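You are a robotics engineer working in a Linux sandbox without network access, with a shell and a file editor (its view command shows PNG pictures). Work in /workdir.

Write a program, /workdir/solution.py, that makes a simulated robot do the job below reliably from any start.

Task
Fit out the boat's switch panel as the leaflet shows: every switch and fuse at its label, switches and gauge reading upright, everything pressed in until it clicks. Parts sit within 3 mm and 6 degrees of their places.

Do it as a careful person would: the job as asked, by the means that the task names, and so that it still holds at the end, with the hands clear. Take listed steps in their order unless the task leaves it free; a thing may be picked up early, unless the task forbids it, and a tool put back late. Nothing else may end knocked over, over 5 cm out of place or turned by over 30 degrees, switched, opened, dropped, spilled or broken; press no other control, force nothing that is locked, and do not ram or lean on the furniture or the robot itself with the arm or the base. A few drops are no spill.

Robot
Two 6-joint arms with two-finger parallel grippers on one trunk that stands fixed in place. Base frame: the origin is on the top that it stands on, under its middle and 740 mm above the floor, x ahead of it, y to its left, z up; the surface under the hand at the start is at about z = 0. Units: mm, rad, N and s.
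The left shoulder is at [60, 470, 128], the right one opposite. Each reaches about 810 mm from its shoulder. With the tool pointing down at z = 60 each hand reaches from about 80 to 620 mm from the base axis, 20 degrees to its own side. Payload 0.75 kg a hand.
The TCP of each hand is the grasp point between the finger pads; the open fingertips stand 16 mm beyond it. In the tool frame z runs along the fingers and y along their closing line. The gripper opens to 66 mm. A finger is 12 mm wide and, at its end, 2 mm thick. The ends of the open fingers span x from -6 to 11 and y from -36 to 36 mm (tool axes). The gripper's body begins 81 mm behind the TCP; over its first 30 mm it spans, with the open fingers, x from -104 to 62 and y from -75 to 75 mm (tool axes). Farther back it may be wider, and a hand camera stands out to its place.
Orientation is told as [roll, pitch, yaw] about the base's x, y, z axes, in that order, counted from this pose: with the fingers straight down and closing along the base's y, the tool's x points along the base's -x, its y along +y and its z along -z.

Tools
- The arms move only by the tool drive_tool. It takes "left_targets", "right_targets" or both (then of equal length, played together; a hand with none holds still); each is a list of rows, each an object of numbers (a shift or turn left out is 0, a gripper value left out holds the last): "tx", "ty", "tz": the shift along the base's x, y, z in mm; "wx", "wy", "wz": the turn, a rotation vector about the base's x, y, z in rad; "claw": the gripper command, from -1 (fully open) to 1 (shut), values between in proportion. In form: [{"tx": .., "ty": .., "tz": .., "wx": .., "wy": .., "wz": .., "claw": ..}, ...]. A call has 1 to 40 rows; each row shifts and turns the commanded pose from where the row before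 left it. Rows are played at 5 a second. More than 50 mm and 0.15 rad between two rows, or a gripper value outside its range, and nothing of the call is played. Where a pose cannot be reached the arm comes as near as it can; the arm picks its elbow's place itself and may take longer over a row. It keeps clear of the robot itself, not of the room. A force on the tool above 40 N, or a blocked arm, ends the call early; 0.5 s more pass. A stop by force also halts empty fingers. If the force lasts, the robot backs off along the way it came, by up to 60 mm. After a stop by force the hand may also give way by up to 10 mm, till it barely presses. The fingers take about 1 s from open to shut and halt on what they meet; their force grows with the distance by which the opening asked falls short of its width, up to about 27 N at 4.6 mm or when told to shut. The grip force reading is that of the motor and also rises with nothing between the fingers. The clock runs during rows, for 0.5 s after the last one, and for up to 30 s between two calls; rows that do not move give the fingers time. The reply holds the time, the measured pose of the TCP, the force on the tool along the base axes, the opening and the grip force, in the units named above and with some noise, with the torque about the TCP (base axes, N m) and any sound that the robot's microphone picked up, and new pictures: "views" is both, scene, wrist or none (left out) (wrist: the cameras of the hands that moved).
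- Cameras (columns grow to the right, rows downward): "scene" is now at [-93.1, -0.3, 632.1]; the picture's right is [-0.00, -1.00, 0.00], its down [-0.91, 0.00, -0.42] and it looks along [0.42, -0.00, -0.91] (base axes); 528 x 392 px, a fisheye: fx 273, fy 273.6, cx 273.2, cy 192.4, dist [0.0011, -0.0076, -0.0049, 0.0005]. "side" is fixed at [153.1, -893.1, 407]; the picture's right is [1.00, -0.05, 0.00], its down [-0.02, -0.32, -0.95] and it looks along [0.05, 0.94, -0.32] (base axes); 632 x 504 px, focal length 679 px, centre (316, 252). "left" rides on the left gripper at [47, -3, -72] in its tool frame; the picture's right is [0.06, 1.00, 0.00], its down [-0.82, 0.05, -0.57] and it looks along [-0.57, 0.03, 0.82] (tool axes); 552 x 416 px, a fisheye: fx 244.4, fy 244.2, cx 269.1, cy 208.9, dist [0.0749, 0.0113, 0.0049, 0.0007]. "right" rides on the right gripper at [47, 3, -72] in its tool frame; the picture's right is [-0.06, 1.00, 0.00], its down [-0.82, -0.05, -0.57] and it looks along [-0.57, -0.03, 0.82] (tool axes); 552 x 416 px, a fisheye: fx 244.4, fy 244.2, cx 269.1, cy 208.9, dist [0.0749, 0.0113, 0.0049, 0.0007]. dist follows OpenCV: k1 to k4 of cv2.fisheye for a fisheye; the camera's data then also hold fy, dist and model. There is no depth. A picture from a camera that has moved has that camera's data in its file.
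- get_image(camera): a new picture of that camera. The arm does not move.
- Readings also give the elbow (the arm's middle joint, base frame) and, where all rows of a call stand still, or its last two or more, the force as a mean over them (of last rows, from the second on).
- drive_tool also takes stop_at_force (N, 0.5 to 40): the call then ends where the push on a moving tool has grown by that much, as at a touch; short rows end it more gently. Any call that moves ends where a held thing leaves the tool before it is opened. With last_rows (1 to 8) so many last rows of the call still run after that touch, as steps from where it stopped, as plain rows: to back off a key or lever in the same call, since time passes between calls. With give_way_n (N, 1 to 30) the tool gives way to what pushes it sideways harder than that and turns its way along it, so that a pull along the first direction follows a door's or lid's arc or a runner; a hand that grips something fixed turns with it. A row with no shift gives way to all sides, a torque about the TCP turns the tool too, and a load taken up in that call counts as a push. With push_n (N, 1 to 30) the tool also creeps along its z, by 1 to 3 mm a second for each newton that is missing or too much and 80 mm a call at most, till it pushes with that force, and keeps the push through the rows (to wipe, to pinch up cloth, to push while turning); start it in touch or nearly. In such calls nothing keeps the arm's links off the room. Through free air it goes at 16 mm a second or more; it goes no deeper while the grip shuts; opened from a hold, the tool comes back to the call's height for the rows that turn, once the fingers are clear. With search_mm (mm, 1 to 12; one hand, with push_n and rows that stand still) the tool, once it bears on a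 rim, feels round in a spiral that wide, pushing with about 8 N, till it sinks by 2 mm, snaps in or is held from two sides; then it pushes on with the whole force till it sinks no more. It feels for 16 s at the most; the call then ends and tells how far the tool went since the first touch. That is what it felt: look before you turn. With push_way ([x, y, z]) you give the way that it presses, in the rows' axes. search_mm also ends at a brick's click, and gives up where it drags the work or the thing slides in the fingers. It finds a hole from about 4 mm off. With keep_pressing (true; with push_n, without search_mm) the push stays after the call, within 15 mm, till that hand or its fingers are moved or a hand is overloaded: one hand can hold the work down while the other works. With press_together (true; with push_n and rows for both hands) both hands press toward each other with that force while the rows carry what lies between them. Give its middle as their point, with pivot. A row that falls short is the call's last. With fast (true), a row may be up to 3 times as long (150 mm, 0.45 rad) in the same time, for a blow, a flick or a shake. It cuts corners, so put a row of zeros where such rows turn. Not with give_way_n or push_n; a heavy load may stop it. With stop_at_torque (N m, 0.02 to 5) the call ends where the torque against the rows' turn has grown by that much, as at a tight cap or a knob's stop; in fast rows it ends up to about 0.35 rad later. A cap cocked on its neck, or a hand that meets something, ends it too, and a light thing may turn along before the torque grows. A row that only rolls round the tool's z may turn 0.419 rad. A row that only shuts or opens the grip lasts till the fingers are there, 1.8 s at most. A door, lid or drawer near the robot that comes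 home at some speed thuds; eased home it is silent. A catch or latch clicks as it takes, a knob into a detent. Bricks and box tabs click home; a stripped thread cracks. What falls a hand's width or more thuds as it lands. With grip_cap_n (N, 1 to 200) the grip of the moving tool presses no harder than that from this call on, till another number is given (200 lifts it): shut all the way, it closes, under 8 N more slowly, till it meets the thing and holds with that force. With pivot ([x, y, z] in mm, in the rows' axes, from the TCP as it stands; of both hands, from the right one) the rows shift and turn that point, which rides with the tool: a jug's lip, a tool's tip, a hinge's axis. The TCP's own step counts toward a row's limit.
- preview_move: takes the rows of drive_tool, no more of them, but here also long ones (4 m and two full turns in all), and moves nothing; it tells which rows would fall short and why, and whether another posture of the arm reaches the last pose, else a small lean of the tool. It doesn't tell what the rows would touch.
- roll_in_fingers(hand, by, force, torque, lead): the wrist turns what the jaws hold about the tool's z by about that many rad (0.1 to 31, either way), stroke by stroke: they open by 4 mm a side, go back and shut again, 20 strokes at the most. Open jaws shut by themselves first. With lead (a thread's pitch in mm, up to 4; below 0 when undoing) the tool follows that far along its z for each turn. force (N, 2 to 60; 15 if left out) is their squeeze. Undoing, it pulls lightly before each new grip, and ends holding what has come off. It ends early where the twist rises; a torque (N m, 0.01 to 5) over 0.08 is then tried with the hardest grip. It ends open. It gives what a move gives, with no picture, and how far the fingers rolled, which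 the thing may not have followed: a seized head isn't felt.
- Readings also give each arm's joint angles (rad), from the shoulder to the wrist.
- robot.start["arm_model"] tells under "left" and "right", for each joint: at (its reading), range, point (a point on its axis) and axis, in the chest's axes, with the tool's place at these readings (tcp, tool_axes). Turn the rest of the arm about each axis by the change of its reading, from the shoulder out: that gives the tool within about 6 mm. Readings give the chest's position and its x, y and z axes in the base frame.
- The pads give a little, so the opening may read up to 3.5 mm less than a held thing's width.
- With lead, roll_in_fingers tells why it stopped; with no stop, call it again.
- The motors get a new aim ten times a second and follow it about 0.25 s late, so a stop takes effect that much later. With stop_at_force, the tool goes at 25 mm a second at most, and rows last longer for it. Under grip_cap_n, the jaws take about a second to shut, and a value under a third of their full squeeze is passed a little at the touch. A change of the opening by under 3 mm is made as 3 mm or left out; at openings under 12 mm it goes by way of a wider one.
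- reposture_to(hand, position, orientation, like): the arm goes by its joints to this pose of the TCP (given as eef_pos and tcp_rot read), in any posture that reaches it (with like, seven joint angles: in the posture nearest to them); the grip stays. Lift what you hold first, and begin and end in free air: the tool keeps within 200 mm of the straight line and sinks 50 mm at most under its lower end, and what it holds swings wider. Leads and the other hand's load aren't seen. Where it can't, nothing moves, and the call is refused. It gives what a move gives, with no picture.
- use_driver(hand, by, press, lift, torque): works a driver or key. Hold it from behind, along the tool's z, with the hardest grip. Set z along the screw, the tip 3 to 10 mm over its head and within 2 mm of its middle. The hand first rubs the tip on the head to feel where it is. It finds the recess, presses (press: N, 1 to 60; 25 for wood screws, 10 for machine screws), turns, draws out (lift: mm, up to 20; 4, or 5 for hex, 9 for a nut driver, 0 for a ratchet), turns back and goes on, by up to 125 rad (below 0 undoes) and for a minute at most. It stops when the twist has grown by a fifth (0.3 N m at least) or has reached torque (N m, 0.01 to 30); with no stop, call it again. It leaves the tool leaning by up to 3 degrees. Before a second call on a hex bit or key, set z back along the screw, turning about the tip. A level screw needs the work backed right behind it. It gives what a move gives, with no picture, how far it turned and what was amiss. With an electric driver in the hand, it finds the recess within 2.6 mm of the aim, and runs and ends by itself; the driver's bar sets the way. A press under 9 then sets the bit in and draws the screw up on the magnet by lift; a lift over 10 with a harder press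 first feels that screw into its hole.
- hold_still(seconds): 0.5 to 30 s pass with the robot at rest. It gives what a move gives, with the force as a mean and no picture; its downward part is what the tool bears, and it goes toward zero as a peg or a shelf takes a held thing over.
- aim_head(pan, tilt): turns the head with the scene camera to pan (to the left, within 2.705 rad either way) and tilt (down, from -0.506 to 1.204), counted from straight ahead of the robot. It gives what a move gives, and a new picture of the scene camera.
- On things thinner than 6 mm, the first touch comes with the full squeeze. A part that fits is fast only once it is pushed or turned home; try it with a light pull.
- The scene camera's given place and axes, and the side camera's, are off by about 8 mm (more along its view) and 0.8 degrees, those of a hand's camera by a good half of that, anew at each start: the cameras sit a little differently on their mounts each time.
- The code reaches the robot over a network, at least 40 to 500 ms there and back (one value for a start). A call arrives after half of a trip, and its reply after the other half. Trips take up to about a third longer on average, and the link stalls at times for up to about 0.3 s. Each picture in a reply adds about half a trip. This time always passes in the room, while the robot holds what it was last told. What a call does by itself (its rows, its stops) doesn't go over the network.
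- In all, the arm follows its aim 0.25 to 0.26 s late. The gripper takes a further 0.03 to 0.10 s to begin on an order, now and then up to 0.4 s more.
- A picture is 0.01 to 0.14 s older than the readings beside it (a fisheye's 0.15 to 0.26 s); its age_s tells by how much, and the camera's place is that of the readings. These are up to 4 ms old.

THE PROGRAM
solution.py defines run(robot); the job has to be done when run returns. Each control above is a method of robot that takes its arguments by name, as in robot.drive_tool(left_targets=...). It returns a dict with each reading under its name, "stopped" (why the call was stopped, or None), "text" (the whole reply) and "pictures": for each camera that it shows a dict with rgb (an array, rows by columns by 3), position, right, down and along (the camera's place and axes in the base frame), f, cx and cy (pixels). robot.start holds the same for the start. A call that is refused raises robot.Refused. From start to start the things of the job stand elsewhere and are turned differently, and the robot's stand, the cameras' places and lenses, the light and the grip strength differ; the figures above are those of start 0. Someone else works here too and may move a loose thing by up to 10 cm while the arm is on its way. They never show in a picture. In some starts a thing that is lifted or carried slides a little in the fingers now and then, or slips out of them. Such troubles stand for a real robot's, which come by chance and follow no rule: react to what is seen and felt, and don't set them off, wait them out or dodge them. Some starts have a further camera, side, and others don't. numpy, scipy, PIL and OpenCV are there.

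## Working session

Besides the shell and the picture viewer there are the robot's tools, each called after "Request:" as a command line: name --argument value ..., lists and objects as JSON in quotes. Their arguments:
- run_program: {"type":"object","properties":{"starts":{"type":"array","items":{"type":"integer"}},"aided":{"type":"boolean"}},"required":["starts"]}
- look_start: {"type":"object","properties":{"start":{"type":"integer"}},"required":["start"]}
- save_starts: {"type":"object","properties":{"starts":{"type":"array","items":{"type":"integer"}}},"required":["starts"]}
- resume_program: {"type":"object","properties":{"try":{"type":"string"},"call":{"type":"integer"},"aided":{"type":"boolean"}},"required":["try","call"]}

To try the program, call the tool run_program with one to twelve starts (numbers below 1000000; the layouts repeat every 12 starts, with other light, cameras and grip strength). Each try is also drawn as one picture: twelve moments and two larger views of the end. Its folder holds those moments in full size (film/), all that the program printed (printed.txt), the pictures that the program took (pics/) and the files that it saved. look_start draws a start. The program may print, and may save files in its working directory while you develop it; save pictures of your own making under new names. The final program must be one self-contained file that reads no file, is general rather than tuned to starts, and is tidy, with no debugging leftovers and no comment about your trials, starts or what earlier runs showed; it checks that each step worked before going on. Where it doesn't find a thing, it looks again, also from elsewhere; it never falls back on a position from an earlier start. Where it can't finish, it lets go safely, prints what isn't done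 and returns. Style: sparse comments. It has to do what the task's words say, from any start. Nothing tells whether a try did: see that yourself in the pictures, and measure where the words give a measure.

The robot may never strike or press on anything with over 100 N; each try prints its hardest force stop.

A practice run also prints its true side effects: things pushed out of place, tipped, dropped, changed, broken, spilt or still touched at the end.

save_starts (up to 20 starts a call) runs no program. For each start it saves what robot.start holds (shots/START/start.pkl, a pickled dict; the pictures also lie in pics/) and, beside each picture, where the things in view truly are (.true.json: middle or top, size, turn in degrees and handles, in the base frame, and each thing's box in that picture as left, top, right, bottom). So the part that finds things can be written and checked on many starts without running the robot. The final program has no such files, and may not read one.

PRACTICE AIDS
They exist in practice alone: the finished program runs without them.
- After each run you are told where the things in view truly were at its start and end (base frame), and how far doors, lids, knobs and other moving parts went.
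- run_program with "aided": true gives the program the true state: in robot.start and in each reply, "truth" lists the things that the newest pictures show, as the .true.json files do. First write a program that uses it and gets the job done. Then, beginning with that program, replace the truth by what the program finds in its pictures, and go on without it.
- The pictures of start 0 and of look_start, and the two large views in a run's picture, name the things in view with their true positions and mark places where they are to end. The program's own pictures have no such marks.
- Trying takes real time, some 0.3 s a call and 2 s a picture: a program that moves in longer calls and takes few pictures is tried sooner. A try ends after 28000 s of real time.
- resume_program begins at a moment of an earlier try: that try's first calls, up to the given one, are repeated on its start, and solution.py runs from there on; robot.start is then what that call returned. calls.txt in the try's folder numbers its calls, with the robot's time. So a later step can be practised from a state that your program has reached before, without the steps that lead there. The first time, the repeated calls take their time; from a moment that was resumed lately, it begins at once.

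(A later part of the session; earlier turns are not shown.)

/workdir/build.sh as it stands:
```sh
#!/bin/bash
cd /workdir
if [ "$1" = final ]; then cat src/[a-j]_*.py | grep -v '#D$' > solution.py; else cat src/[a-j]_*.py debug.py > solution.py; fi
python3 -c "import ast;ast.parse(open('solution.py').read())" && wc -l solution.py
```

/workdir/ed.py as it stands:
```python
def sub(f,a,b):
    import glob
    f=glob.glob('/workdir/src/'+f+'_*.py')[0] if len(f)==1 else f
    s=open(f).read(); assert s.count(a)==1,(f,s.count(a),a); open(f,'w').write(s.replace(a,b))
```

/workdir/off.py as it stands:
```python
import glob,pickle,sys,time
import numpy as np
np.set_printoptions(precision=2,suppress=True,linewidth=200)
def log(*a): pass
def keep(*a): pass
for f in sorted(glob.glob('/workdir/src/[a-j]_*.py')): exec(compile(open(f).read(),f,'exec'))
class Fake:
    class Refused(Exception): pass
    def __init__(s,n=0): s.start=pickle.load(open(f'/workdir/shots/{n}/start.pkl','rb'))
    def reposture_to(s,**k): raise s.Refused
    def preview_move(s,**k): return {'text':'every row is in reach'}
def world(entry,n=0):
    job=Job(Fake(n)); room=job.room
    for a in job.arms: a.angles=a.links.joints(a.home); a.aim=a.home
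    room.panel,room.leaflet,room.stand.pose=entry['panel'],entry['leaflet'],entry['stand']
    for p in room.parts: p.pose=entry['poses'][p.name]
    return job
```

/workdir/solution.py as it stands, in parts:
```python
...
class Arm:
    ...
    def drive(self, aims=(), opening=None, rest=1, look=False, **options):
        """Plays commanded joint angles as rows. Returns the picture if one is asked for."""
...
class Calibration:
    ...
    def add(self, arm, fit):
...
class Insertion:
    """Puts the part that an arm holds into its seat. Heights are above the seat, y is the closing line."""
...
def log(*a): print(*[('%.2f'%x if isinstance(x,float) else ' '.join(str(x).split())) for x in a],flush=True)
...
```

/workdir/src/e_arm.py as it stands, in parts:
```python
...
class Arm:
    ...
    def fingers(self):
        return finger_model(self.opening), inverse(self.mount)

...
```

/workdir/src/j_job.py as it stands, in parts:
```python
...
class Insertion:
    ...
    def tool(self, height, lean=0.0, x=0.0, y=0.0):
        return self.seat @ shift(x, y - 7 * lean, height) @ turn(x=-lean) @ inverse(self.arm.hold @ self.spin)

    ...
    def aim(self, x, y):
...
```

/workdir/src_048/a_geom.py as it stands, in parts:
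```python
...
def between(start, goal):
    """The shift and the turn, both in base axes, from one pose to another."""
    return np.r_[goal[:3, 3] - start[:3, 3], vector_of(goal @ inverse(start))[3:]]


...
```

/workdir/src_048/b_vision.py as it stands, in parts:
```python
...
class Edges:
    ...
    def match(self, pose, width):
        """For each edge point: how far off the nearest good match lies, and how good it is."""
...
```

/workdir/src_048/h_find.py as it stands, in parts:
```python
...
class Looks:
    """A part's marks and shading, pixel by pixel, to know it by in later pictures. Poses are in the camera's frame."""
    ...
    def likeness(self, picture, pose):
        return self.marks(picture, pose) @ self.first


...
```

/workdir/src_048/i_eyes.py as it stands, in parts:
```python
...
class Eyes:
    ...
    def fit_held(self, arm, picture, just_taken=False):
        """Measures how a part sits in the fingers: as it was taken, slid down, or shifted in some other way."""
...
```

```bash
cd /workdir && export OMP_NUM_THREADS=1 && (timeout 560 python3 pc.py 3 250 > o1.txt 2>&1 &) ; python3 - <<'E'
import glob,re,collections,numpy as np
S=collections.defaultdict(list); odd=[]
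for f in sorted(glob.glob('runs/0[3-5]*/out.txt')):
    if int(f[5:8])<31: continue
    part=None; prev=''; nh=0
    for l in open(f):
        if l.startswith('=='): part=l.split()[-1]; nh=0
        if 'hover' in l: nh+=1
        m=re.match(r'\s*hold (firm|SLID \S+|NOT SLID \S+) q (\S+) like (\S+)',l)
        if m and not prev.startswith('grip'):
            S[part,nh>0].append(float(m[3]))
            if nh>0 and part!='fuse' or float(m[3])<0.4: odd.append((f[5:-8],part,nh,l.strip()[:50]))
        prev=l
for k in sorted(S): print(k,len(S[k]),np.percentile(S[k],[0,5,25,50]).round(2))
for o in odd: print(o)
E
```

```text
('cap', False) 30 [0.14 0.32 0.46 0.61]
('cap', True) 11 [0.28 0.34 0.52 0.57]
('fuse', False) 131 [-0.85 -0.08  0.75  0.86]
('fuse', True) 35 [-0.03  0.16  0.68  0.85]
('gauge', False) 30 [0.05 0.75 0.88 0.96]
('gauge', True) 1 [0.93 0.93 0.93 0.93]
('outlet', False) 41 [-0.02  0.1   0.5   0.64]
('switch', False) 144 [0.12 0.38 0.8  0.86]
('switch', True) 3 [0.8  0.8  0.81 0.82]
('031_start100', 'switch', 0, 'hold SLID 2.8 q 0.63 like 0.38 merit 4.92 [-0.9 0.')
('031_start101', 'cap', 1, 'hold firm q 0.65 like 0.63 merit 5.15 [-0.5 -0. -0')
('031_start105', 'switch', 1, 'hold firm q 0.72 like 0.82 merit 5.81 [-0.2 0.1 -0')
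('031_start105', 'switch', 2, 'hold firm q 0.67 like 0.80 merit 5.80 [-0.1 0.1 -0')
('032_start100', 'outlet', 0, 'hold firm q 0.82 like 0.32 merit 4.92 [ 0.8 -0.1 0')
('032_start112', 'outlet', 0, 'hold firm q 0.74 like 0.34 merit 4.86 [ 0.2 -0. -0')
('033_start0', 'switch', 0, 'hold firm q 0.88 like 0.12 merit 4.88 [ 0.3 -0. -0')
('033_start0', 'switch', 0, 'hold firm q 0.44 like 0.20 merit 4.18 [-0. 0.1 -0.')
('033_start0', 'switch', 0, 'hold firm q 0.69 like 0.33 merit 5.14 [-0.2 0.1 -0')
('033_start0', 'cap', 0, 'hold firm q 0.60 like 0.27 merit 4.15 [-1.3 0.1 0.')
('033_start0', 'cap', 1, 'hold firm q 0.66 like 0.28 merit 4.36 [ 2.6 -0.1 -')
('033_start0', 'cap', 2, 'hold firm q 0.83 like 0.83 merit 5.86 [ 0. -0. 0.1')
('033_start0', 'cap', 2, 'hold firm q 0.89 like 0.76 merit 5.87 [-0.3 -0.1 0')
('033_start0', 'cap', 2, 'hold firm q 0.62 like 0.50 merit 5.26 [-0.1 0.1 0.')
('033_start0', 'cap', 2, 'hold SLID 8.8 q 0.00 like 0.40 merit 1.73 [-0. 0. ')
('033_start0', 'cap', 2, 'hold firm q 0.80 like 0.61 merit 5.29 [ 0.4 -0.3 -')
('033_start0', 'cap', 3, 'hold firm q 0.82 like 0.54 merit 5.12 [ 0.4 -0.3 0')
('033_start0', 'cap', 4, 'hold firm q 0.85 like 0.57 merit 5.30 [ 0.5 -0.4 0')
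('033_start0', 'cap', 5, 'hold firm q 0.81 like 0.67 merit 5.56 [ 0. -0.1 0.')
('033_start5', 'switch', 0, 'hold firm q 0.66 like 0.36 merit 5.20 [ 0. 0.1 -0.')
('033_start5', 'cap', 1, 'hold firm q 0.89 like 0.54 merit 5.12 [-0. 0. 0. 0')
('034_start0', 'fuse', 0, 'hold SLID 1.0 q 0.61 like 0.35 merit 3.47 [-1.1 -0')
('035_start0', 'fuse', 0, 'hold SLID 1.0 q 0.57 like 0.02 merit 2.65 [-1.2 0.')
('035_start5', 'fuse', 0, 'hold SLID 1.0 q 0.70 like 0.10 merit 3.06 [-1. 0. ')
('035_start5', 'fuse', 4, 'hold firm q 0.79 like -0.03 merit 3.04 [-2.3 -0.2 ')
('040_start328', 'outlet', 0, 'hold firm q 0.81 like 0.39 merit 5.07 [-0.1 0. 0.3')
('040_start328', 'cap', 0, 'hold firm q 0.91 like 0.37 merit 4.92 [ 0.5 -0. -0')
('044_start419', 'gauge', 0, 'hold SLID 3.2 q 0.27 like 0.05 merit 2.77 [-1.3 -0')
('044_start419', 'gauge', 1, 'hold firm q 0.68 like 0.93 merit 6.44 [ 0.1 -0. -0')
('045_start1', 'switch', 0, 'hold firm q 0.56 like 0.35 merit 4.69 [-1.1 -0. 0.')
('045_start1', 'outlet', 0, 'hold firm q 0.79 like -0.00 merit 4.36 [-0.2 0. 0.')
('045_start3', 'outlet', 0, 'hold firm q 0.77 like 0.30 merit 4.78 [ 0.1 0. -0.')
('045_start6', 'switch', 0, 'hold firm q 0.74 like 0.29 merit 4.82 [-0.2 -0.1 0')
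('045_start6', 'switch', 0, 'hold firm q 0.74 like 0.22 merit 5.16 [-0.1 0.1 0.')
('045_start6', 'outlet', 0, 'hold firm q 0.82 like 0.10 merit 4.51 [ 0.1 -0.1 -')
('045_start6', 'cap', 0, 'hold firm q 0.80 like 0.14 merit 4.09 [-0. 0. 0.3 ')
('045_start8', 'switch', 1, 'hold firm q 0.75 like 0.88 merit 6.63 [-0.2 -0. 0.')
('045_start8', 'outlet', 0, 'hold SLID 2.2 q 0.65 like -0.02 merit 3.57 [-2.1 -')
('045_start8', 'outlet', 0, 'hold firm q 0.74 like 0.22 merit 4.46 [-0. -0. -0.')
('046_start2', 'fuse', 0, 'hold firm q 0.92 like 0.25 merit 4.15 [-0.2 0.1 0.')
('046_start2', 'fuse', 0, 'hold SLID 8.8 q 0.46 like -0.85 merit 0.31 [ 1.9 0')
('046_start2', 'fuse', 0, 'hold SLID 1.2 q 0.53 like -0.05 merit 2.52 [-1.2 -')
('046_start2', 'fuse', 1, 'hold SLID 1.8 q 0.00 like 0.17 merit 1.14 [-0. -0.')
('046_start2', 'fuse', 0, 'hold SLID 8.8 q 0.38 like -0.77 merit 0.84 [ 1.1 -')
('046_start2', 'fuse', 0, 'hold SLID 1.2 q 0.60 like -0.01 merit 2.53 [-1.4 -')
('046_start2', 'fuse', 1, 'hold SLID 5.8 q 0.00 like 0.15 merit 1.11 [ 0. -0.')
('046_start5', 'fuse', 0, 'hold SLID 7.5 q 0.56 like -0.62 merit 1.02 [ 1.9 0')
('046_start5', 'fuse', 0, 'hold SLID 8.8 q 0.45 like -0.52 merit 1.55 [ 1.5 0')
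('046_start9', 'fuse', 0, 'hold SLID 6.5 q 0.46 like -0.10 merit 2.54 [ 1.9 0')
('046_start9', 'fuse', 0, 'hold firm q 0.91 like 0.24 merit 3.46 [ 0.3 -0. 0.')
('047_start10', 'fuse', 0, 'hold NOT SLID 7.8 q 0.62 like -0.63 merit 0.93 [ 0')
('047_start7', 'fuse', 0, 'hold SLID 8.0 q 0.69 like -0.77 merit 0.79 [ 2.2 0')
```

```bash
cd /workdir && export OMP_NUM_THREADS=1 && cat > patches/p52.py <<'E'
from ed import sub
sub('i','''        """Measures how a part sits in the fingers: as it was taken, slid down, or shifted in some other way."""
''','''        """Measures how a part sits in the fingers. Returns whether it is as it was taken, or has only slid down."""
''')
sub('i','''        best, arm.settled = firm, hold
        if firm.quality < 0.5 or likeness(firm.pose) < 0.5:
''','''        best, arm.settled, alike = firm, hold, likeness(firm.pose)
        if firm.quality < 0.5 or alike < 0.5:
''')
sub('i','''            arm.settled, part.looks = arm.hold, Looks(view, part, to_camera @ arm.hold)
''','''            arm.settled, part.looks = arm.hold, Looks(view, part, to_camera @ arm.hold)
        return best is firm and alike > 0.4
''')
sub('j','    def aim(self, x, y):','    def aim(self, x, y, after_miss):')
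sub('j','''        self.job.eyes.fit_held(arm, picture)
        if np.abs(between(arm.pose, self.tool(hover, lean))[3:]).max() > 0.45:
''','''        jolted = not self.job.eyes.fit_held(arm, picture) and after_miss and not isinstance(part, Fuse)
        if jolted or np.abs(between(arm.pose, self.tool(hover, lean))[3:]).max() > 0.45:
''')
sub('j','''        for x, y in ((0, 0), (0, 0), (0.7, 0), (-0.7, 0), (0, 0.7), (0, -0.7), (0, 0), (1.4, 0), (-1.4, 0)):
            self.aim(x, y)
''','''        offsets = (0, 0), (0, 0), (0.7, 0), (-0.7, 0), (0, 0.7), (0, -0.7), (0, 0), (1.4, 0), (-1.4, 0)
        for misses, (x, y) in enumerate(offsets):
            self.aim(x, y, misses > 0)
''')
E
PYTHONPATH=. python3 patches/p52.py; cat inj.sh inject.py; sleep 240; cat o1.txt
```

```text
#!/bin/bash
cd /workdir; ./build.sh >/dev/null; sed "s/__DROPS__/$1/; s/__ONLY__/$2/" inject.py >> solution.py; python3 -c "import ast;ast.parse(open('solution.py').read())"
# practice only: lets parts fall, to try the recovery
DROPS=dict(__DROPS__); ONLY=__ONLY__
_follow=Arm.follow
def follow(self,poses,free=True,**o):
    p=self.part
    if p and p.name in DROPS and len(poses)>8 and traceback.extract_stack(limit=3)[-2].name=='travel':
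        n=int(DROPS.pop(p.name)*(len(poses)-1))+1
        _follow(self,poses[:n]); log('DROP at',(self.pose@self.hold)[:3,3]); self.drive(opening=min(66,self.opening+12),rest=4); self.drive(opening=0,rest=6)
        poses=poses[n:] or poses[-1:]
    return _follow(self,poses,free,**o)
Arm.follow=follow
def _run(robot):
    job=Job(robot); job.prepare()
    for part in job.room.parts:
        if not ONLY or any(w in part.name for w in ONLY):
            try: job.fit(part)
            except Trouble as t: print('GAVE UP',t)
    job.finish(); print('Not fitted:',[p.name for p in job.room.parts if not p.seated])
8 0 green switch none 1 [301. -84.  18.] tilt 180 gap -0 -> 180
11 1 blue switch none 1 [258. 145.  12.] tilt 85 gap 2 -> 85
58 4 white switch none 1 [119.  31.  12.] tilt 85 gap 4 -> 85
63 10 red switch none 1 [135.  72.  18.] tilt 180 gap 3 -> 180
64 7 dust cap none 1 [ 299. -399.   12.] tilt 124 gap 43 -> 124
66 10 blue switch none 1 [342.  86.  18.] tilt 180 gap 2 -> 180
98 3 red switch none 1 [87. 52. 21.] tilt 79 gap 1 -> 79
112 6 gauge none 1 [40. 79. 17.] tilt 81 gap 11 -> 81
```

```bash
cd /workdir && cat > miss.py <<'E'
# practice only: spoils the first aim
_aim=Insertion.aim; DONE=set(); import random
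def aim(self,x,y,m):
    if self.part.name not in DONE:
        DONE.add(self.part.name); x=random.choice([-1,1])*random.uniform(2,4.5); y=random.uniform(-1,1); log('SPOIL',x,y)
    return _aim(self,x,y,m)
Insertion.aim=aim
E
./inj.sh "{}" "['red switch','gauge','outlet','cap']" && cat miss.py >> solution.py; sleep 200; cat o1.txt
```

```text
8 0 green switch none 1 [301. -84.  18.] tilt 180 gap -0 -> 180
11 1 blue switch none 1 [258. 145.  12.] tilt 85 gap 2 -> 85
58 4 white switch none 1 [119.  31.  12.] tilt 85 gap 4 -> 85
63 10 red switch none 1 [135.  72.  18.] tilt 180 gap 3 -> 180
64 7 dust cap none 1 [ 299. -399.   12.] tilt 124 gap 43 -> 124
66 10 blue switch none 1 [342.  86.  18.] tilt 180 gap 2 -> 180
98 3 red switch none 1 [87. 52. 21.] tilt 79 gap 1 -> 79
112 6 gauge none 1 [40. 79. 17.] tilt 81 gap 11 -> 81
217 1 white switch none 1 [105.  28.  18.] tilt 180 gap 22 -> 180
231 0 red switch none 1 [139. 106.  21.] tilt 79 gap 0 -> 79
[(('cap', 'none'), 1), (('cap', 'ok2'), 13), (('cap', 'ok3'), 7), (('cap', 'ok4'), 3), (('gauge', 'none'), 1), (('gauge', 'ok2'), 17), (('gauge', 'ok3'), 6), (('outlet', 'ok1'), 2), (('outlet', 'ok2'), 30), (('outlet', 'ok3'), 10), (('switch', 'none'), 8), (('switch', 'ok2'), 75), (('switch', 'ok3'), 74), (('switch', 'ok4'), 3)] fail 10 of 250 340 s
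```

Request:
run_program --starts '[513,1,6,11]' --aided true

```text
start 513: the program ran to its end; ended at 468 s after 234 calls; force stops 0; side effects: none; picture: runs/051_start513/film.png
truly, at the start (base frame, mm): red rocker switch middle [190.0, -283.0, 18.0], turned 91.0 degrees; white rocker switch middle [305.0, -112.0, 18.0], turned 109.0 degrees; blue rocker switch middle [180.0, -233.0, 18.0], turned 122.0 degrees; green rocker switch middle [229.0, -107.0, 18.0], turned 103.0 degrees; yellow rocker switch middle [87.0, -226.0, 18.0], turned 63.0 degrees; orange fuse middle [174.0, 188.0, 17.0], turned 96.0 degrees; purple fuse middle [106.0, 181.0, 17.0], turned 96.0 degrees; red fuse middle [241.0, 195.0, 17.0], turned 96.0 degrees; yellow fuse middle [140.0, 185.0, 17.0], turned 96.0 degrees; blue fuse middle [208.0, 192.0, 17.0], turned 96.0 degrees; volt gauge middle [200.0, 267.0, 17.0], turned 64.0 degrees; power outlet middle [-5.0, 226.0, 20.0], turned 124.0 degrees; rubber dust cap middle [85.0, 267.0, 12.0], turned 70.0 degrees; fuse stand middle [174.0, 188.0, 7.0], turned -174.0 degrees
truly, at the end (base frame, mm): red rocker switch middle [125.0, -122.0, 46.0], turned 90.0 degrees; white rocker switch middle [305.0, -112.0, 18.0], turned 109.0 degrees; blue rocker switch middle [180.0, -233.0, 18.0], turned 122.0 degrees; green rocker switch middle [229.0, -107.0, 18.0], turned 103.0 degrees; yellow rocker switch middle [87.0, -226.0, 18.0], turned 63.0 degrees; orange fuse middle [174.0, 188.0, 17.0], turned 96.0 degrees; purple fuse middle [106.0, 181.0, 17.0], turned 96.0 degrees; red fuse middle [241.0, 195.0, 17.0], turned 96.0 degrees; yellow fuse middle [140.0, 185.0, 17.0], turned 96.0 degrees; blue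 fuse middle [208.0, 192.0, 17.0], turned 96.0 degrees; volt gauge middle [106.0, 98.0, 41.0], turned 91.0 degrees; power outlet middle [164.0, 98.0, 38.0], turned 2.0 degrees; rubber dust cap middle [164.0, 98.0, 61.0], turned -170.0 degrees; fuse stand middle [174.0, 188.0, 7.0], turned -174.0 degrees; motor rotor middle [115.0, 790.0, 50.0], turned 100.0 degrees

start 1: the program ran to its end; ended at 463 s after 272 calls; force stops 0; side effects: none; picture: runs/051_start1/film.png
truly, at the start (base frame, mm): red rocker switch middle [134.0, 267.0, 18.0], turned -124.0 degrees; white rocker switch middle [40.0, 123.0, 18.0], turned -74.0 degrees; blue rocker switch middle [241.0, 224.0, 18.0], turned -105.0 degrees; green rocker switch middle [215.0, 166.0, 18.0], turned -108.0 degrees; yellow rocker switch middle [316.0, 211.0, 18.0], turned -112.0 degrees; orange fuse middle [197.0, -246.0, 17.0], turned -96.0 degrees; purple fuse middle [265.0, -253.0, 17.0], turned -96.0 degrees; red fuse middle [129.0, -239.0, 17.0], turned -96.0 degrees; yellow fuse middle [231.0, -250.0, 17.0], turned -96.0 degrees; blue fuse middle [163.0, -243.0, 17.0], turned -96.0 degrees; volt gauge middle [46.0, -306.0, 17.0], turned -98.0 degrees; power outlet middle [162.0, -354.0, 20.0], turned -84.0 degrees; rubber dust cap middle [246.0, -346.0, 12.0], turned -97.0 degrees; switch panel leaflet middle [486.0, -136.0, 133.0], turned -74.0 degrees; fuse stand middle [197.0, -246.0, 7.0], turned -6.0 degrees
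truly, at the end (base frame, mm): red rocker switch middle [225.0, 72.0, 46.0], turned -91.0 degrees; white rocker switch middle [40.0, 123.0, 18.0], turned -74.0 degrees; blue rocker switch middle [241.0, 224.0, 18.0], turned -105.0 degrees; green rocker switch middle [215.0, 166.0, 18.0], turned -108.0 degrees; yellow rocker switch middle [316.0, 211.0, 18.0], turned -112.0 degrees; orange fuse middle [197.0, -246.0, 17.0], turned -96.0 degrees; purple fuse middle [265.0, -253.0, 17.0], turned -96.0 degrees; red fuse middle [129.0, -239.0, 17.0], turned -96.0 degrees; yellow fuse middle [231.0, -250.0, 17.0], turned -96.0 degrees; blue fuse middle [163.0, -243.0, 17.0], turned -96.0 degrees; volt gauge middle [244.0, -148.0, 41.0], turned -90.0 degrees; power outlet middle [186.0, -148.0, 38.0], turned 155.0 degrees; rubber dust cap middle [186.0, -148.0, 61.0], turned 54.0 degrees; fuse stand middle [197.0, -246.0, 7.0], turned -6.0 degrees; switch panel leaflet middle [486.0, -136.0, 133.0], turned -74.0 degrees; motor rotor middle [235.0, -840.0, 50.0], turned -80.0 degrees

start 6: the program ran to its end; ended at 428 s after 243 calls; force stops 0; side effects: none; picture: runs/051_start6/film.png
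truly, at the start (base frame, mm): red rocker switch middle [291.0, -181.0, 18.0], turned 69.0 degrees; white rocker switch middle [214.0, -262.0, 18.0], turned 69.0 degrees; blue rocker switch middle [67.0, -305.0, 18.0], turned 83.0 degrees; green rocker switch middle [220.0, -199.0, 18.0], turned 110.0 degrees; yellow rocker switch middle [3.0, -138.0, 18.0], turned 111.0 degrees; orange fuse middle [221.0, 201.0, 17.0], turned 82.0 degrees; purple fuse middle [154.0, 210.0, 17.0], turned 82.0 degrees; red fuse middle [289.0, 192.0, 17.0], turned 82.0 degrees; yellow fuse middle [188.0, 206.0, 17.0], turned 82.0 degrees; blue fuse middle [255.0, 196.0, 17.0], turned 82.0 degrees; volt gauge middle [78.0, 225.0, 17.0], turned 135.0 degrees; power outlet middle [163.0, 285.0, 20.0], turned 61.0 degrees; rubber dust cap middle [10.0, 252.0, 12.0], turned 60.0 degrees; fuse stand middle [221.0, 201.0, 7.0], turned 172.0 degrees
truly, at the end (base frame, mm): red rocker switch middle [125.0, -122.0, 46.0], turned 90.0 degrees; white rocker switch middle [214.0, -262.0, 18.0], turned 69.0 degrees; blue rocker switch middle [67.0, -305.0, 18.0], turned 83.0 degrees; green rocker switch middle [220.0, -199.0, 18.0], turned 110.0 degrees; yellow rocker switch middle [3.0, -138.0, 18.0], turned 111.0 degrees; orange fuse middle [221.0, 201.0, 17.0], turned 82.0 degrees; purple fuse middle [154.0, 210.0, 17.0], turned 82.0 degrees; red fuse middle [289.0, 192.0, 17.0], turned 82.0 degrees; yellow fuse middle [188.0, 206.0, 17.0], turned 82.0 degrees; blue fuse middle [255.0, 196.0, 17.0], turned 82.0 degrees; volt gauge middle [106.0, 98.0, 41.0], turned 90.0 degrees; power outlet middle [164.0, 98.0, 38.0], turned -163.0 degrees; rubber dust cap middle [164.0, 98.0, 61.0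], turned -88.0 degrees; fuse stand middle [221.0, 201.0, 7.0], turned 172.0 degrees; motor rotor middle [115.0, 790.0, 50.0], turned 100.0 degrees

start 11: the program ran to its end; ended at 383 s after 223 calls; force stops 0; side effects: none; picture: runs/051_start11/film.png
truly, at the start (base frame, mm): red rocker switch middle [49.0, 226.0, 18.0], turned -94.0 degrees; white rocker switch middle [162.0, 168.0, 18.0], turned -107.0 degrees; blue rocker switch middle [308.0, 226.0, 18.0], turned -124.0 degrees; green rocker switch middle [320.0, 76.0, 18.0], turned -89.0 degrees; yellow rocker switch middle [407.0, 134.0, 18.0], turned -85.0 degrees; orange fuse middle [217.0, -239.0, 17.0], turned -95.0 degrees; purple fuse middle [285.0, -246.0, 17.0], turned -95.0 degrees; red fuse middle [150.0, -233.0, 17.0], turned -95.0 degrees; yellow fuse middle [251.0, -242.0, 17.0], turned -95.0 degrees; blue fuse middle [184.0, -236.0, 17.0], turned -95.0 degrees; volt gauge middle [131.0, -325.0, 17.0], turned -65.0 degrees; power outlet middle [210.0, -378.0, 20.0], turned -95.0 degrees; rubber dust cap middle [322.0, -307.0, 12.0], turned -106.0 degrees; fuse stand middle [217.0, -239.0, 7.0], turned -5.0 degrees; switch panel leaflet middle [510.0, -170.0, 133.0], turned -104.0 degrees
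truly, at the end (base frame, mm): red rocker switch middle [225.0, 72.0, 46.0], turned -90.0 degrees; white rocker switch middle [162.0, 168.0, 18.0], turned -107.0 degrees; blue rocker switch middle [308.0, 226.0, 18.0], turned -124.0 degrees; green rocker switch middle [320.0, 76.0, 18.0], turned -89.0 degrees; yellow rocker switch middle [407.0, 134.0, 18.0], turned -85.0 degrees; orange fuse middle [217.0, -239.0, 17.0], turned -95.0 degrees; purple fuse middle [285.0, -246.0, 17.0], turned -95.0 degrees; red fuse middle [150.0, -233.0, 17.0], turned -95.0 degrees; yellow fuse middle [251.0, -242.0, 17.0], turned -95.0 degrees; blue fuse middle [184.0, -236.0, 17.0], turned -95.0 degrees; volt gauge middle [244.0, -148.0, 41.0], turned -91.0 degrees; power outlet middle [186.0, -148.0, 38.0], turned -144.0 degrees; rubber dust cap middle [186.0, -148.0, 61.0], turned 104.0 degrees; fuse stand middle [217.0, -239.0, 7.0], turned -5.0 degrees; switch panel leaflet middle [510.0, -170.0, 133.0], turned -104.0 degrees; motor rotor middle [235.0, -840.0, 50.0], turned -80.0 degrees
```

```bash
cd /workdir && for s in 513 1 6 11; do echo "#### $s"; grep -E '^==|SPOIL|Trying|hover|hold (LOOSE|SLID)|seated|GAVE| dip' runs/051_start$s/out.txt | cut -c1-100; done
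```

```text
#### 513
== red switch
SPOIL 4.28 0.50
 hover [ 4.7 0.5 24.5 -0. 0. -0.2] 0
 dip [ 4.6 0.6 21.9 0.1 0.4 -0.1] 11
 hover [ 1.1 -0.3 26.1 0.1 -0.1 -0.1] 1
 dip [-0.3 0.2 18.3 0.3 1.1 0. ] 4
seated True True
== gauge
SPOIL 2.13 0.48
 hover [ 3.2 0.3 31.6 -5.5 -0. 0.8] -3
 dip [ 0.5 -0.7 19.7 -6.5 1.6 1.1] 2
seated True True
== outlet
SPOIL 3.98 -0.98
 hover [ 2.8 -0.8 35.9 -5.2 0.1 -0.5] -2
 dip [ 2.4 -1.4 28.6 -5.7 -0.6 -0.5] 7
seated True True
== dust cap
SPOIL -2.74 0.54
 hover [-3.1 0.4 12.9 -5.5 0.4 0. ] -3
 dip [-2. -0.6 7. -6.3 0.2 -0. ] 9
seated True True
#### 1
== red switch
SPOIL 2.44 0.31
 hover [ 4.1 0.7 29.3 -0. -0.2 -4.4] 0
 dip [ 3.6 0.4 21.5 -0.4 0.8 -4.6] 8
seated True True
== gauge
SPOIL -3.58 0.70
 hover [-3. -1.3 30.3 -6. 0.1 0.4] -2
 dip [-3. -1.1 24. -5.3 0.5 0.5] 9
 hover [ 0.4 -1.5 28.6 -5.8 -0.4 0.2] -2
 dip [ 0.4 -0.4 20.9 -4.7 -0.2 0.3] 1
seated True True
== outlet
SPOIL -3.84 0.69
 hover [-4.7 2.9 43.1 -5.9 1.4 1.4] -3
 dip [-3.5 0.5 31.1 -7.9 0.6 1.4] 9
 hover [-0.6 0.7 36.4 -5.4 -0.3 0.8] 0
 dip [ 0.9 -0.9 26.8 -6.8 -1. 0.7] 2
seated True True
== dust cap
SPOIL -2.61 -0.57
 hover [-3.3 -2.8 16.1 -6.1 -0.6 -2.1] -3
 dip [-1.9 -1.6 7.7 -4.9 -1.3 -2.1] 9
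seated True True
#### 6
== red switch
SPOIL 2.63 0.52
 hover [ 3.6 -0. 27.4 -0.7 -0.2 -1.1] 1
 dip [ 2.6 0.4 22.1 -0.6 0.8 -0.9] 12
 hover [ 0.7 -0.2 25.3 0.5 -0.2 -2.6] -2
 dip [ 0.1 0.7 20.4 0.8 0.4 -2.6] 5
seated True True
== gauge
SPOIL 2.80 -0.20
 hover [ 2.8 -1.6 28.6 -5.9 0.1 0.2] 0
 dip [ 0.6 -0.1 18.4 -4.4 0.3 -0.1] 2
seated True True
== outlet
SPOIL 3.97 -0.92
 hover [ 2.8 -1.2 36.3 -6.1 0.5 -0.1] -2
 dip [ 1.8 -1.8 29.2 -6.7 -0.1 -0.1] 8
seated True True
== dust cap
SPOIL -2.96 0.80
 hover [-1.3 -0.7 17. -6.5 0.9 1.6] -2
 dip [-1.2 -0.4 5.8 -5.5 1.9 2. ] 3
seated True True
#### 11
== red switch
SPOIL -3.06 -0.35
 hover [-2.5 -0.2 24.6 0.1 0.3 -0.1] 4
 dip [-2.8 -0.4 21.7 -0.1 0.6 -0.1] 8
 hover [ 0.3 0.3 24.5 0. -0.2 -0.1] 1
 dip [ 1. -0.1 17.4 -0.2 0.4 0.1] 2
seated True True
== gauge
SPOIL 4.02 0.78
 hover [ 5.2 -0.4 30. -5.7 -0.2 -0.7] -4
 dip [ 1.5 -0.6 21.4 -5.5 1.5 -0.7] 5
seated True True
== outlet
SPOIL 4.35 -0.34
 hover [ 3.4 0.5 35.8 -5.3 0.1 1.7] 1
 dip [-0.5 -0.3 29.1 -6.2 -0.1 2. ] 12
seated True True
== dust cap
SPOIL 2.22 -0.72
 hover [ 2.5 -0.6 12.3 -5.7 -0.3 0.7] 0
 dip [-0.3 -0.7 3.8 -6.8 0.5 1. ] 2
seated True True
```

```bash
cd /workdir && cat > miss.py <<'E'
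# practice only: spoils the first aim, with a weak grip
_aim=Insertion.aim; _enter=Insertion.enter; DONE=set(); import random
def aim(self,x,y,m):
    self.weak=self.part.name not in DONE
    if self.weak:
        DONE.add(self.part.name); x=random.choice([-1,1])*random.uniform(4,7); y=random.uniform(-1,1); log('SPOIL',x,y)
    return _aim(self,x,y,m)
def enter(self):
    if not self.weak: return _enter(self)
    self.arm.drive(opening=0,rest=6,grip_cap_n=random.uniform(8,14)); w=self.arm.width
    r=_enter(self); self.arm.drive(opening=0,rest=6,grip_cap_n=200); return r
Insertion.aim=aim; Insertion.enter=enter
E
./inj.sh "{}" "['red switch','gauge','outlet','cap']" && cat miss.py >> solution.py
```

```text
(no output)
```

Request:
run_program --starts '[513,2,7]' --aided true

```text
start 513: the program ran to its end; ended at 1582 s after 703 calls; force stops 2, the hardest at 46 N; side effects: none; picture: runs/052_start513/film.png
truly, at the start (base frame, mm): red rocker switch middle [190.0, -283.0, 18.0], turned 91.0 degrees; white rocker switch middle [305.0, -112.0, 18.0], turned 109.0 degrees; blue rocker switch middle [180.0, -233.0, 18.0], turned 122.0 degrees; green rocker switch middle [229.0, -107.0, 18.0], turned 103.0 degrees; yellow rocker switch middle [87.0, -226.0, 18.0], turned 63.0 degrees; orange fuse middle [174.0, 188.0, 17.0], turned 96.0 degrees; purple fuse middle [106.0, 181.0, 17.0], turned 96.0 degrees; red fuse middle [241.0, 195.0, 17.0], turned 96.0 degrees; yellow fuse middle [140.0, 185.0, 17.0], turned 96.0 degrees; blue fuse middle [208.0, 192.0, 17.0], turned 96.0 degrees; volt gauge middle [200.0, 267.0, 17.0], turned 64.0 degrees; power outlet middle [-5.0, 226.0, 20.0], turned 124.0 degrees; rubber dust cap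 middle [85.0, 267.0, 12.0], turned 70.0 degrees; fuse stand middle [174.0, 188.0, 7.0], turned -174.0 degrees
truly, at the end (base frame, mm): red rocker switch middle [125.0, -122.0, 46.0], turned 90.0 degrees; white rocker switch middle [305.0, -112.0, 18.0], turned 109.0 degrees; blue rocker switch middle [180.0, -233.0, 18.0], turned 122.0 degrees; green rocker switch middle [229.0, -107.0, 18.0], turned 103.0 degrees; yellow rocker switch middle [87.0, -226.0, 18.0], turned 63.0 degrees; orange fuse middle [174.0, 188.0, 17.0], turned 96.0 degrees; purple fuse middle [106.0, 181.0, 17.0], turned 96.0 degrees; red fuse middle [241.0, 195.0, 17.0], turned 96.0 degrees; yellow fuse middle [140.0, 185.0, 17.0], turned 96.0 degrees; blue fuse middle [208.0, 192.0, 17.0], turned 96.0 degrees; volt gauge middle [106.0, 98.0, 41.0], turned 90.0 degrees; power outlet middle [438.0, 271.0, 17.0], turned 174.0 degrees; rubber dust cap middle [438.0, 294.0, 20.0], turned -147.0 degrees; fuse stand middle [174.0, 188.0, 7.0], turned -174.0 degrees; motor rotor middle [115.0, 790.0, 50.0], turned 100.0 degrees

start 2: the program ran to its end; ended at 888 s after 515 calls; force stops 0; side effects: none; picture: runs/052_start2/film.png
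truly, at the start (base frame, mm): red rocker switch middle [162.0, 300.0, 18.0], turned -124.0 degrees; white rocker switch middle [90.0, 181.0, 18.0], turned -69.0 degrees; blue rocker switch middle [169.0, 203.0, 18.0], turned -62.0 degrees; green rocker switch middle [357.0, 109.0, 18.0], turned -88.0 degrees; yellow rocker switch middle [300.0, 186.0, 18.0], turned -94.0 degrees; orange fuse middle [347.0, -171.0, 17.0], turned -76.0 degrees; purple fuse middle [413.0, -155.0, 17.0], turned -76.0 degrees; red fuse middle [281.0, -188.0, 17.0], turned -76.0 degrees; yellow fuse middle [380.0, -163.0, 17.0], turned -76.0 degrees; blue fuse middle [314.0, -180.0, 17.0], turned -76.0 degrees; volt gauge middle [195.0, -316.0, 17.0], turned -107.0 degrees; power outlet middle [174.0, -234.0, 20.0], turned -122.0 degrees; rubber dust cap middle [437.0, -301.0, 12.0], turned -60.0 degrees; fuse stand middle [347.0, -172.0, 7.0], turned 14.0 degrees; switch panel leaflet middle [601.0, 56.0, 133.0], turned -93.0 degrees
truly, at the end (base frame, mm): red rocker switch middle [275.0, 122.0, 46.0], turned -90.0 degrees; white rocker switch middle [90.0, 181.0, 18.0], turned -69.0 degrees; blue rocker switch middle [169.0, 203.0, 18.0], turned -62.0 degrees; green rocker switch middle [357.0, 109.0, 18.0], turned -88.0 degrees; yellow rocker switch middle [300.0, 186.0, 18.0], turned -94.0 degrees; orange fuse middle [347.0, -171.0, 17.0], turned -76.0 degrees; purple fuse middle [413.0, -155.0, 17.0], turned -76.0 degrees; red fuse middle [281.0, -188.0, 17.0], turned -76.0 degrees; yellow fuse middle [380.0, -163.0, 17.0], turned -76.0 degrees; blue fuse middle [314.0, -180.0, 17.0], turned -76.0 degrees; volt gauge middle [294.0, -98.0, 41.0], turned -90.0 degrees;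 power outlet middle [236.0, -98.0, 38.0], turned -25.0 degrees; rubber dust cap middle [236.0, -98.0, 61.0], turned 12.0 degrees; fuse stand middle [347.0, -172.0, 7.0], turned 14.0 degrees; motor rotor middle [285.0, -790.0, 50.0], turned -80.0 degrees; rotor holder middle [285.0, -820.0, 10.0], turned -90.0 degrees

start 7: the program ran to its end; ended at 1080 s after 523 calls; force stops 0; side effects: none; picture: runs/052_start7/film.png
truly, at the start (base frame, mm): red rocker switch middle [43.0, 233.0, 18.0], turned -108.0 degrees; white rocker switch middle [134.0, 162.0, 18.0], turned -94.0 degrees; blue rocker switch middle [320.0, 93.0, 18.0], turned -101.0 degrees; green rocker switch middle [319.0, 40.0, 18.0], turned -55.0 degrees; yellow rocker switch middle [261.0, 218.0, 18.0], turned -79.0 degrees; orange fuse middle [210.0, -258.0, 17.0], turned -85.0 degrees; purple fuse middle [278.0, -252.0, 17.0], turned -85.0 degrees; red fuse middle [142.0, -263.0, 17.0], turned -85.0 degrees; yellow fuse middle [244.0, -255.0, 17.0], turned -85.0 degrees; blue fuse middle [176.0, -260.0, 17.0], turned -85.0 degrees; volt gauge middle [54.0, -236.0, 17.0], turned -112.0 degrees; power outlet middle [210.0, -326.0, 20.0], turned -84.0 degrees; rubber dust cap middle [275.0, -386.0, 12.0], turned -98.0 degrees; fuse stand middle [210.0, -258.0, 7.0], turned 5.0 degrees; switch panel leaflet middle [504.0, -169.0, 133.0], turned -103.0 degrees
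truly, at the end (base frame, mm): red rocker switch middle [225.0, 72.0, 46.0], turned -90.0 degrees; white rocker switch middle [134.0, 162.0, 18.0], turned -94.0 degrees; blue rocker switch middle [320.0, 93.0, 18.0], turned -101.0 degrees; green rocker switch middle [319.0, 40.0, 18.0], turned -55.0 degrees; yellow rocker switch middle [261.0, 218.0, 18.0], turned -79.0 degrees; orange fuse middle [210.0, -258.0, 17.0], turned -85.0 degrees; purple fuse middle [278.0, -252.0, 17.0], turned -85.0 degrees; red fuse middle [142.0, -263.0, 17.0], turned -85.0 degrees; yellow fuse middle [244.0, -255.0, 17.0], turned -85.0 degrees; blue fuse middle [176.0, -260.0, 17.0], turned -85.0 degrees; volt gauge middle [244.0, -148.0, 41.0], turned -91.0 degrees; power outlet middle [186.0, -148.0, 38.0], turned -94.0 degrees; rubber dust cap middle [186.0, -148.0, 61.0], turned -161.0 degrees; fuse stand middle [210.0, -258.0, 7.0], turned 5.0 degrees; switch panel leaflet middle [504.0, -169.0, 133.0], turned -103.0 degrees; motor rotor middle [235.0, -840.0, 50.0], turned -80.0 degrees
```

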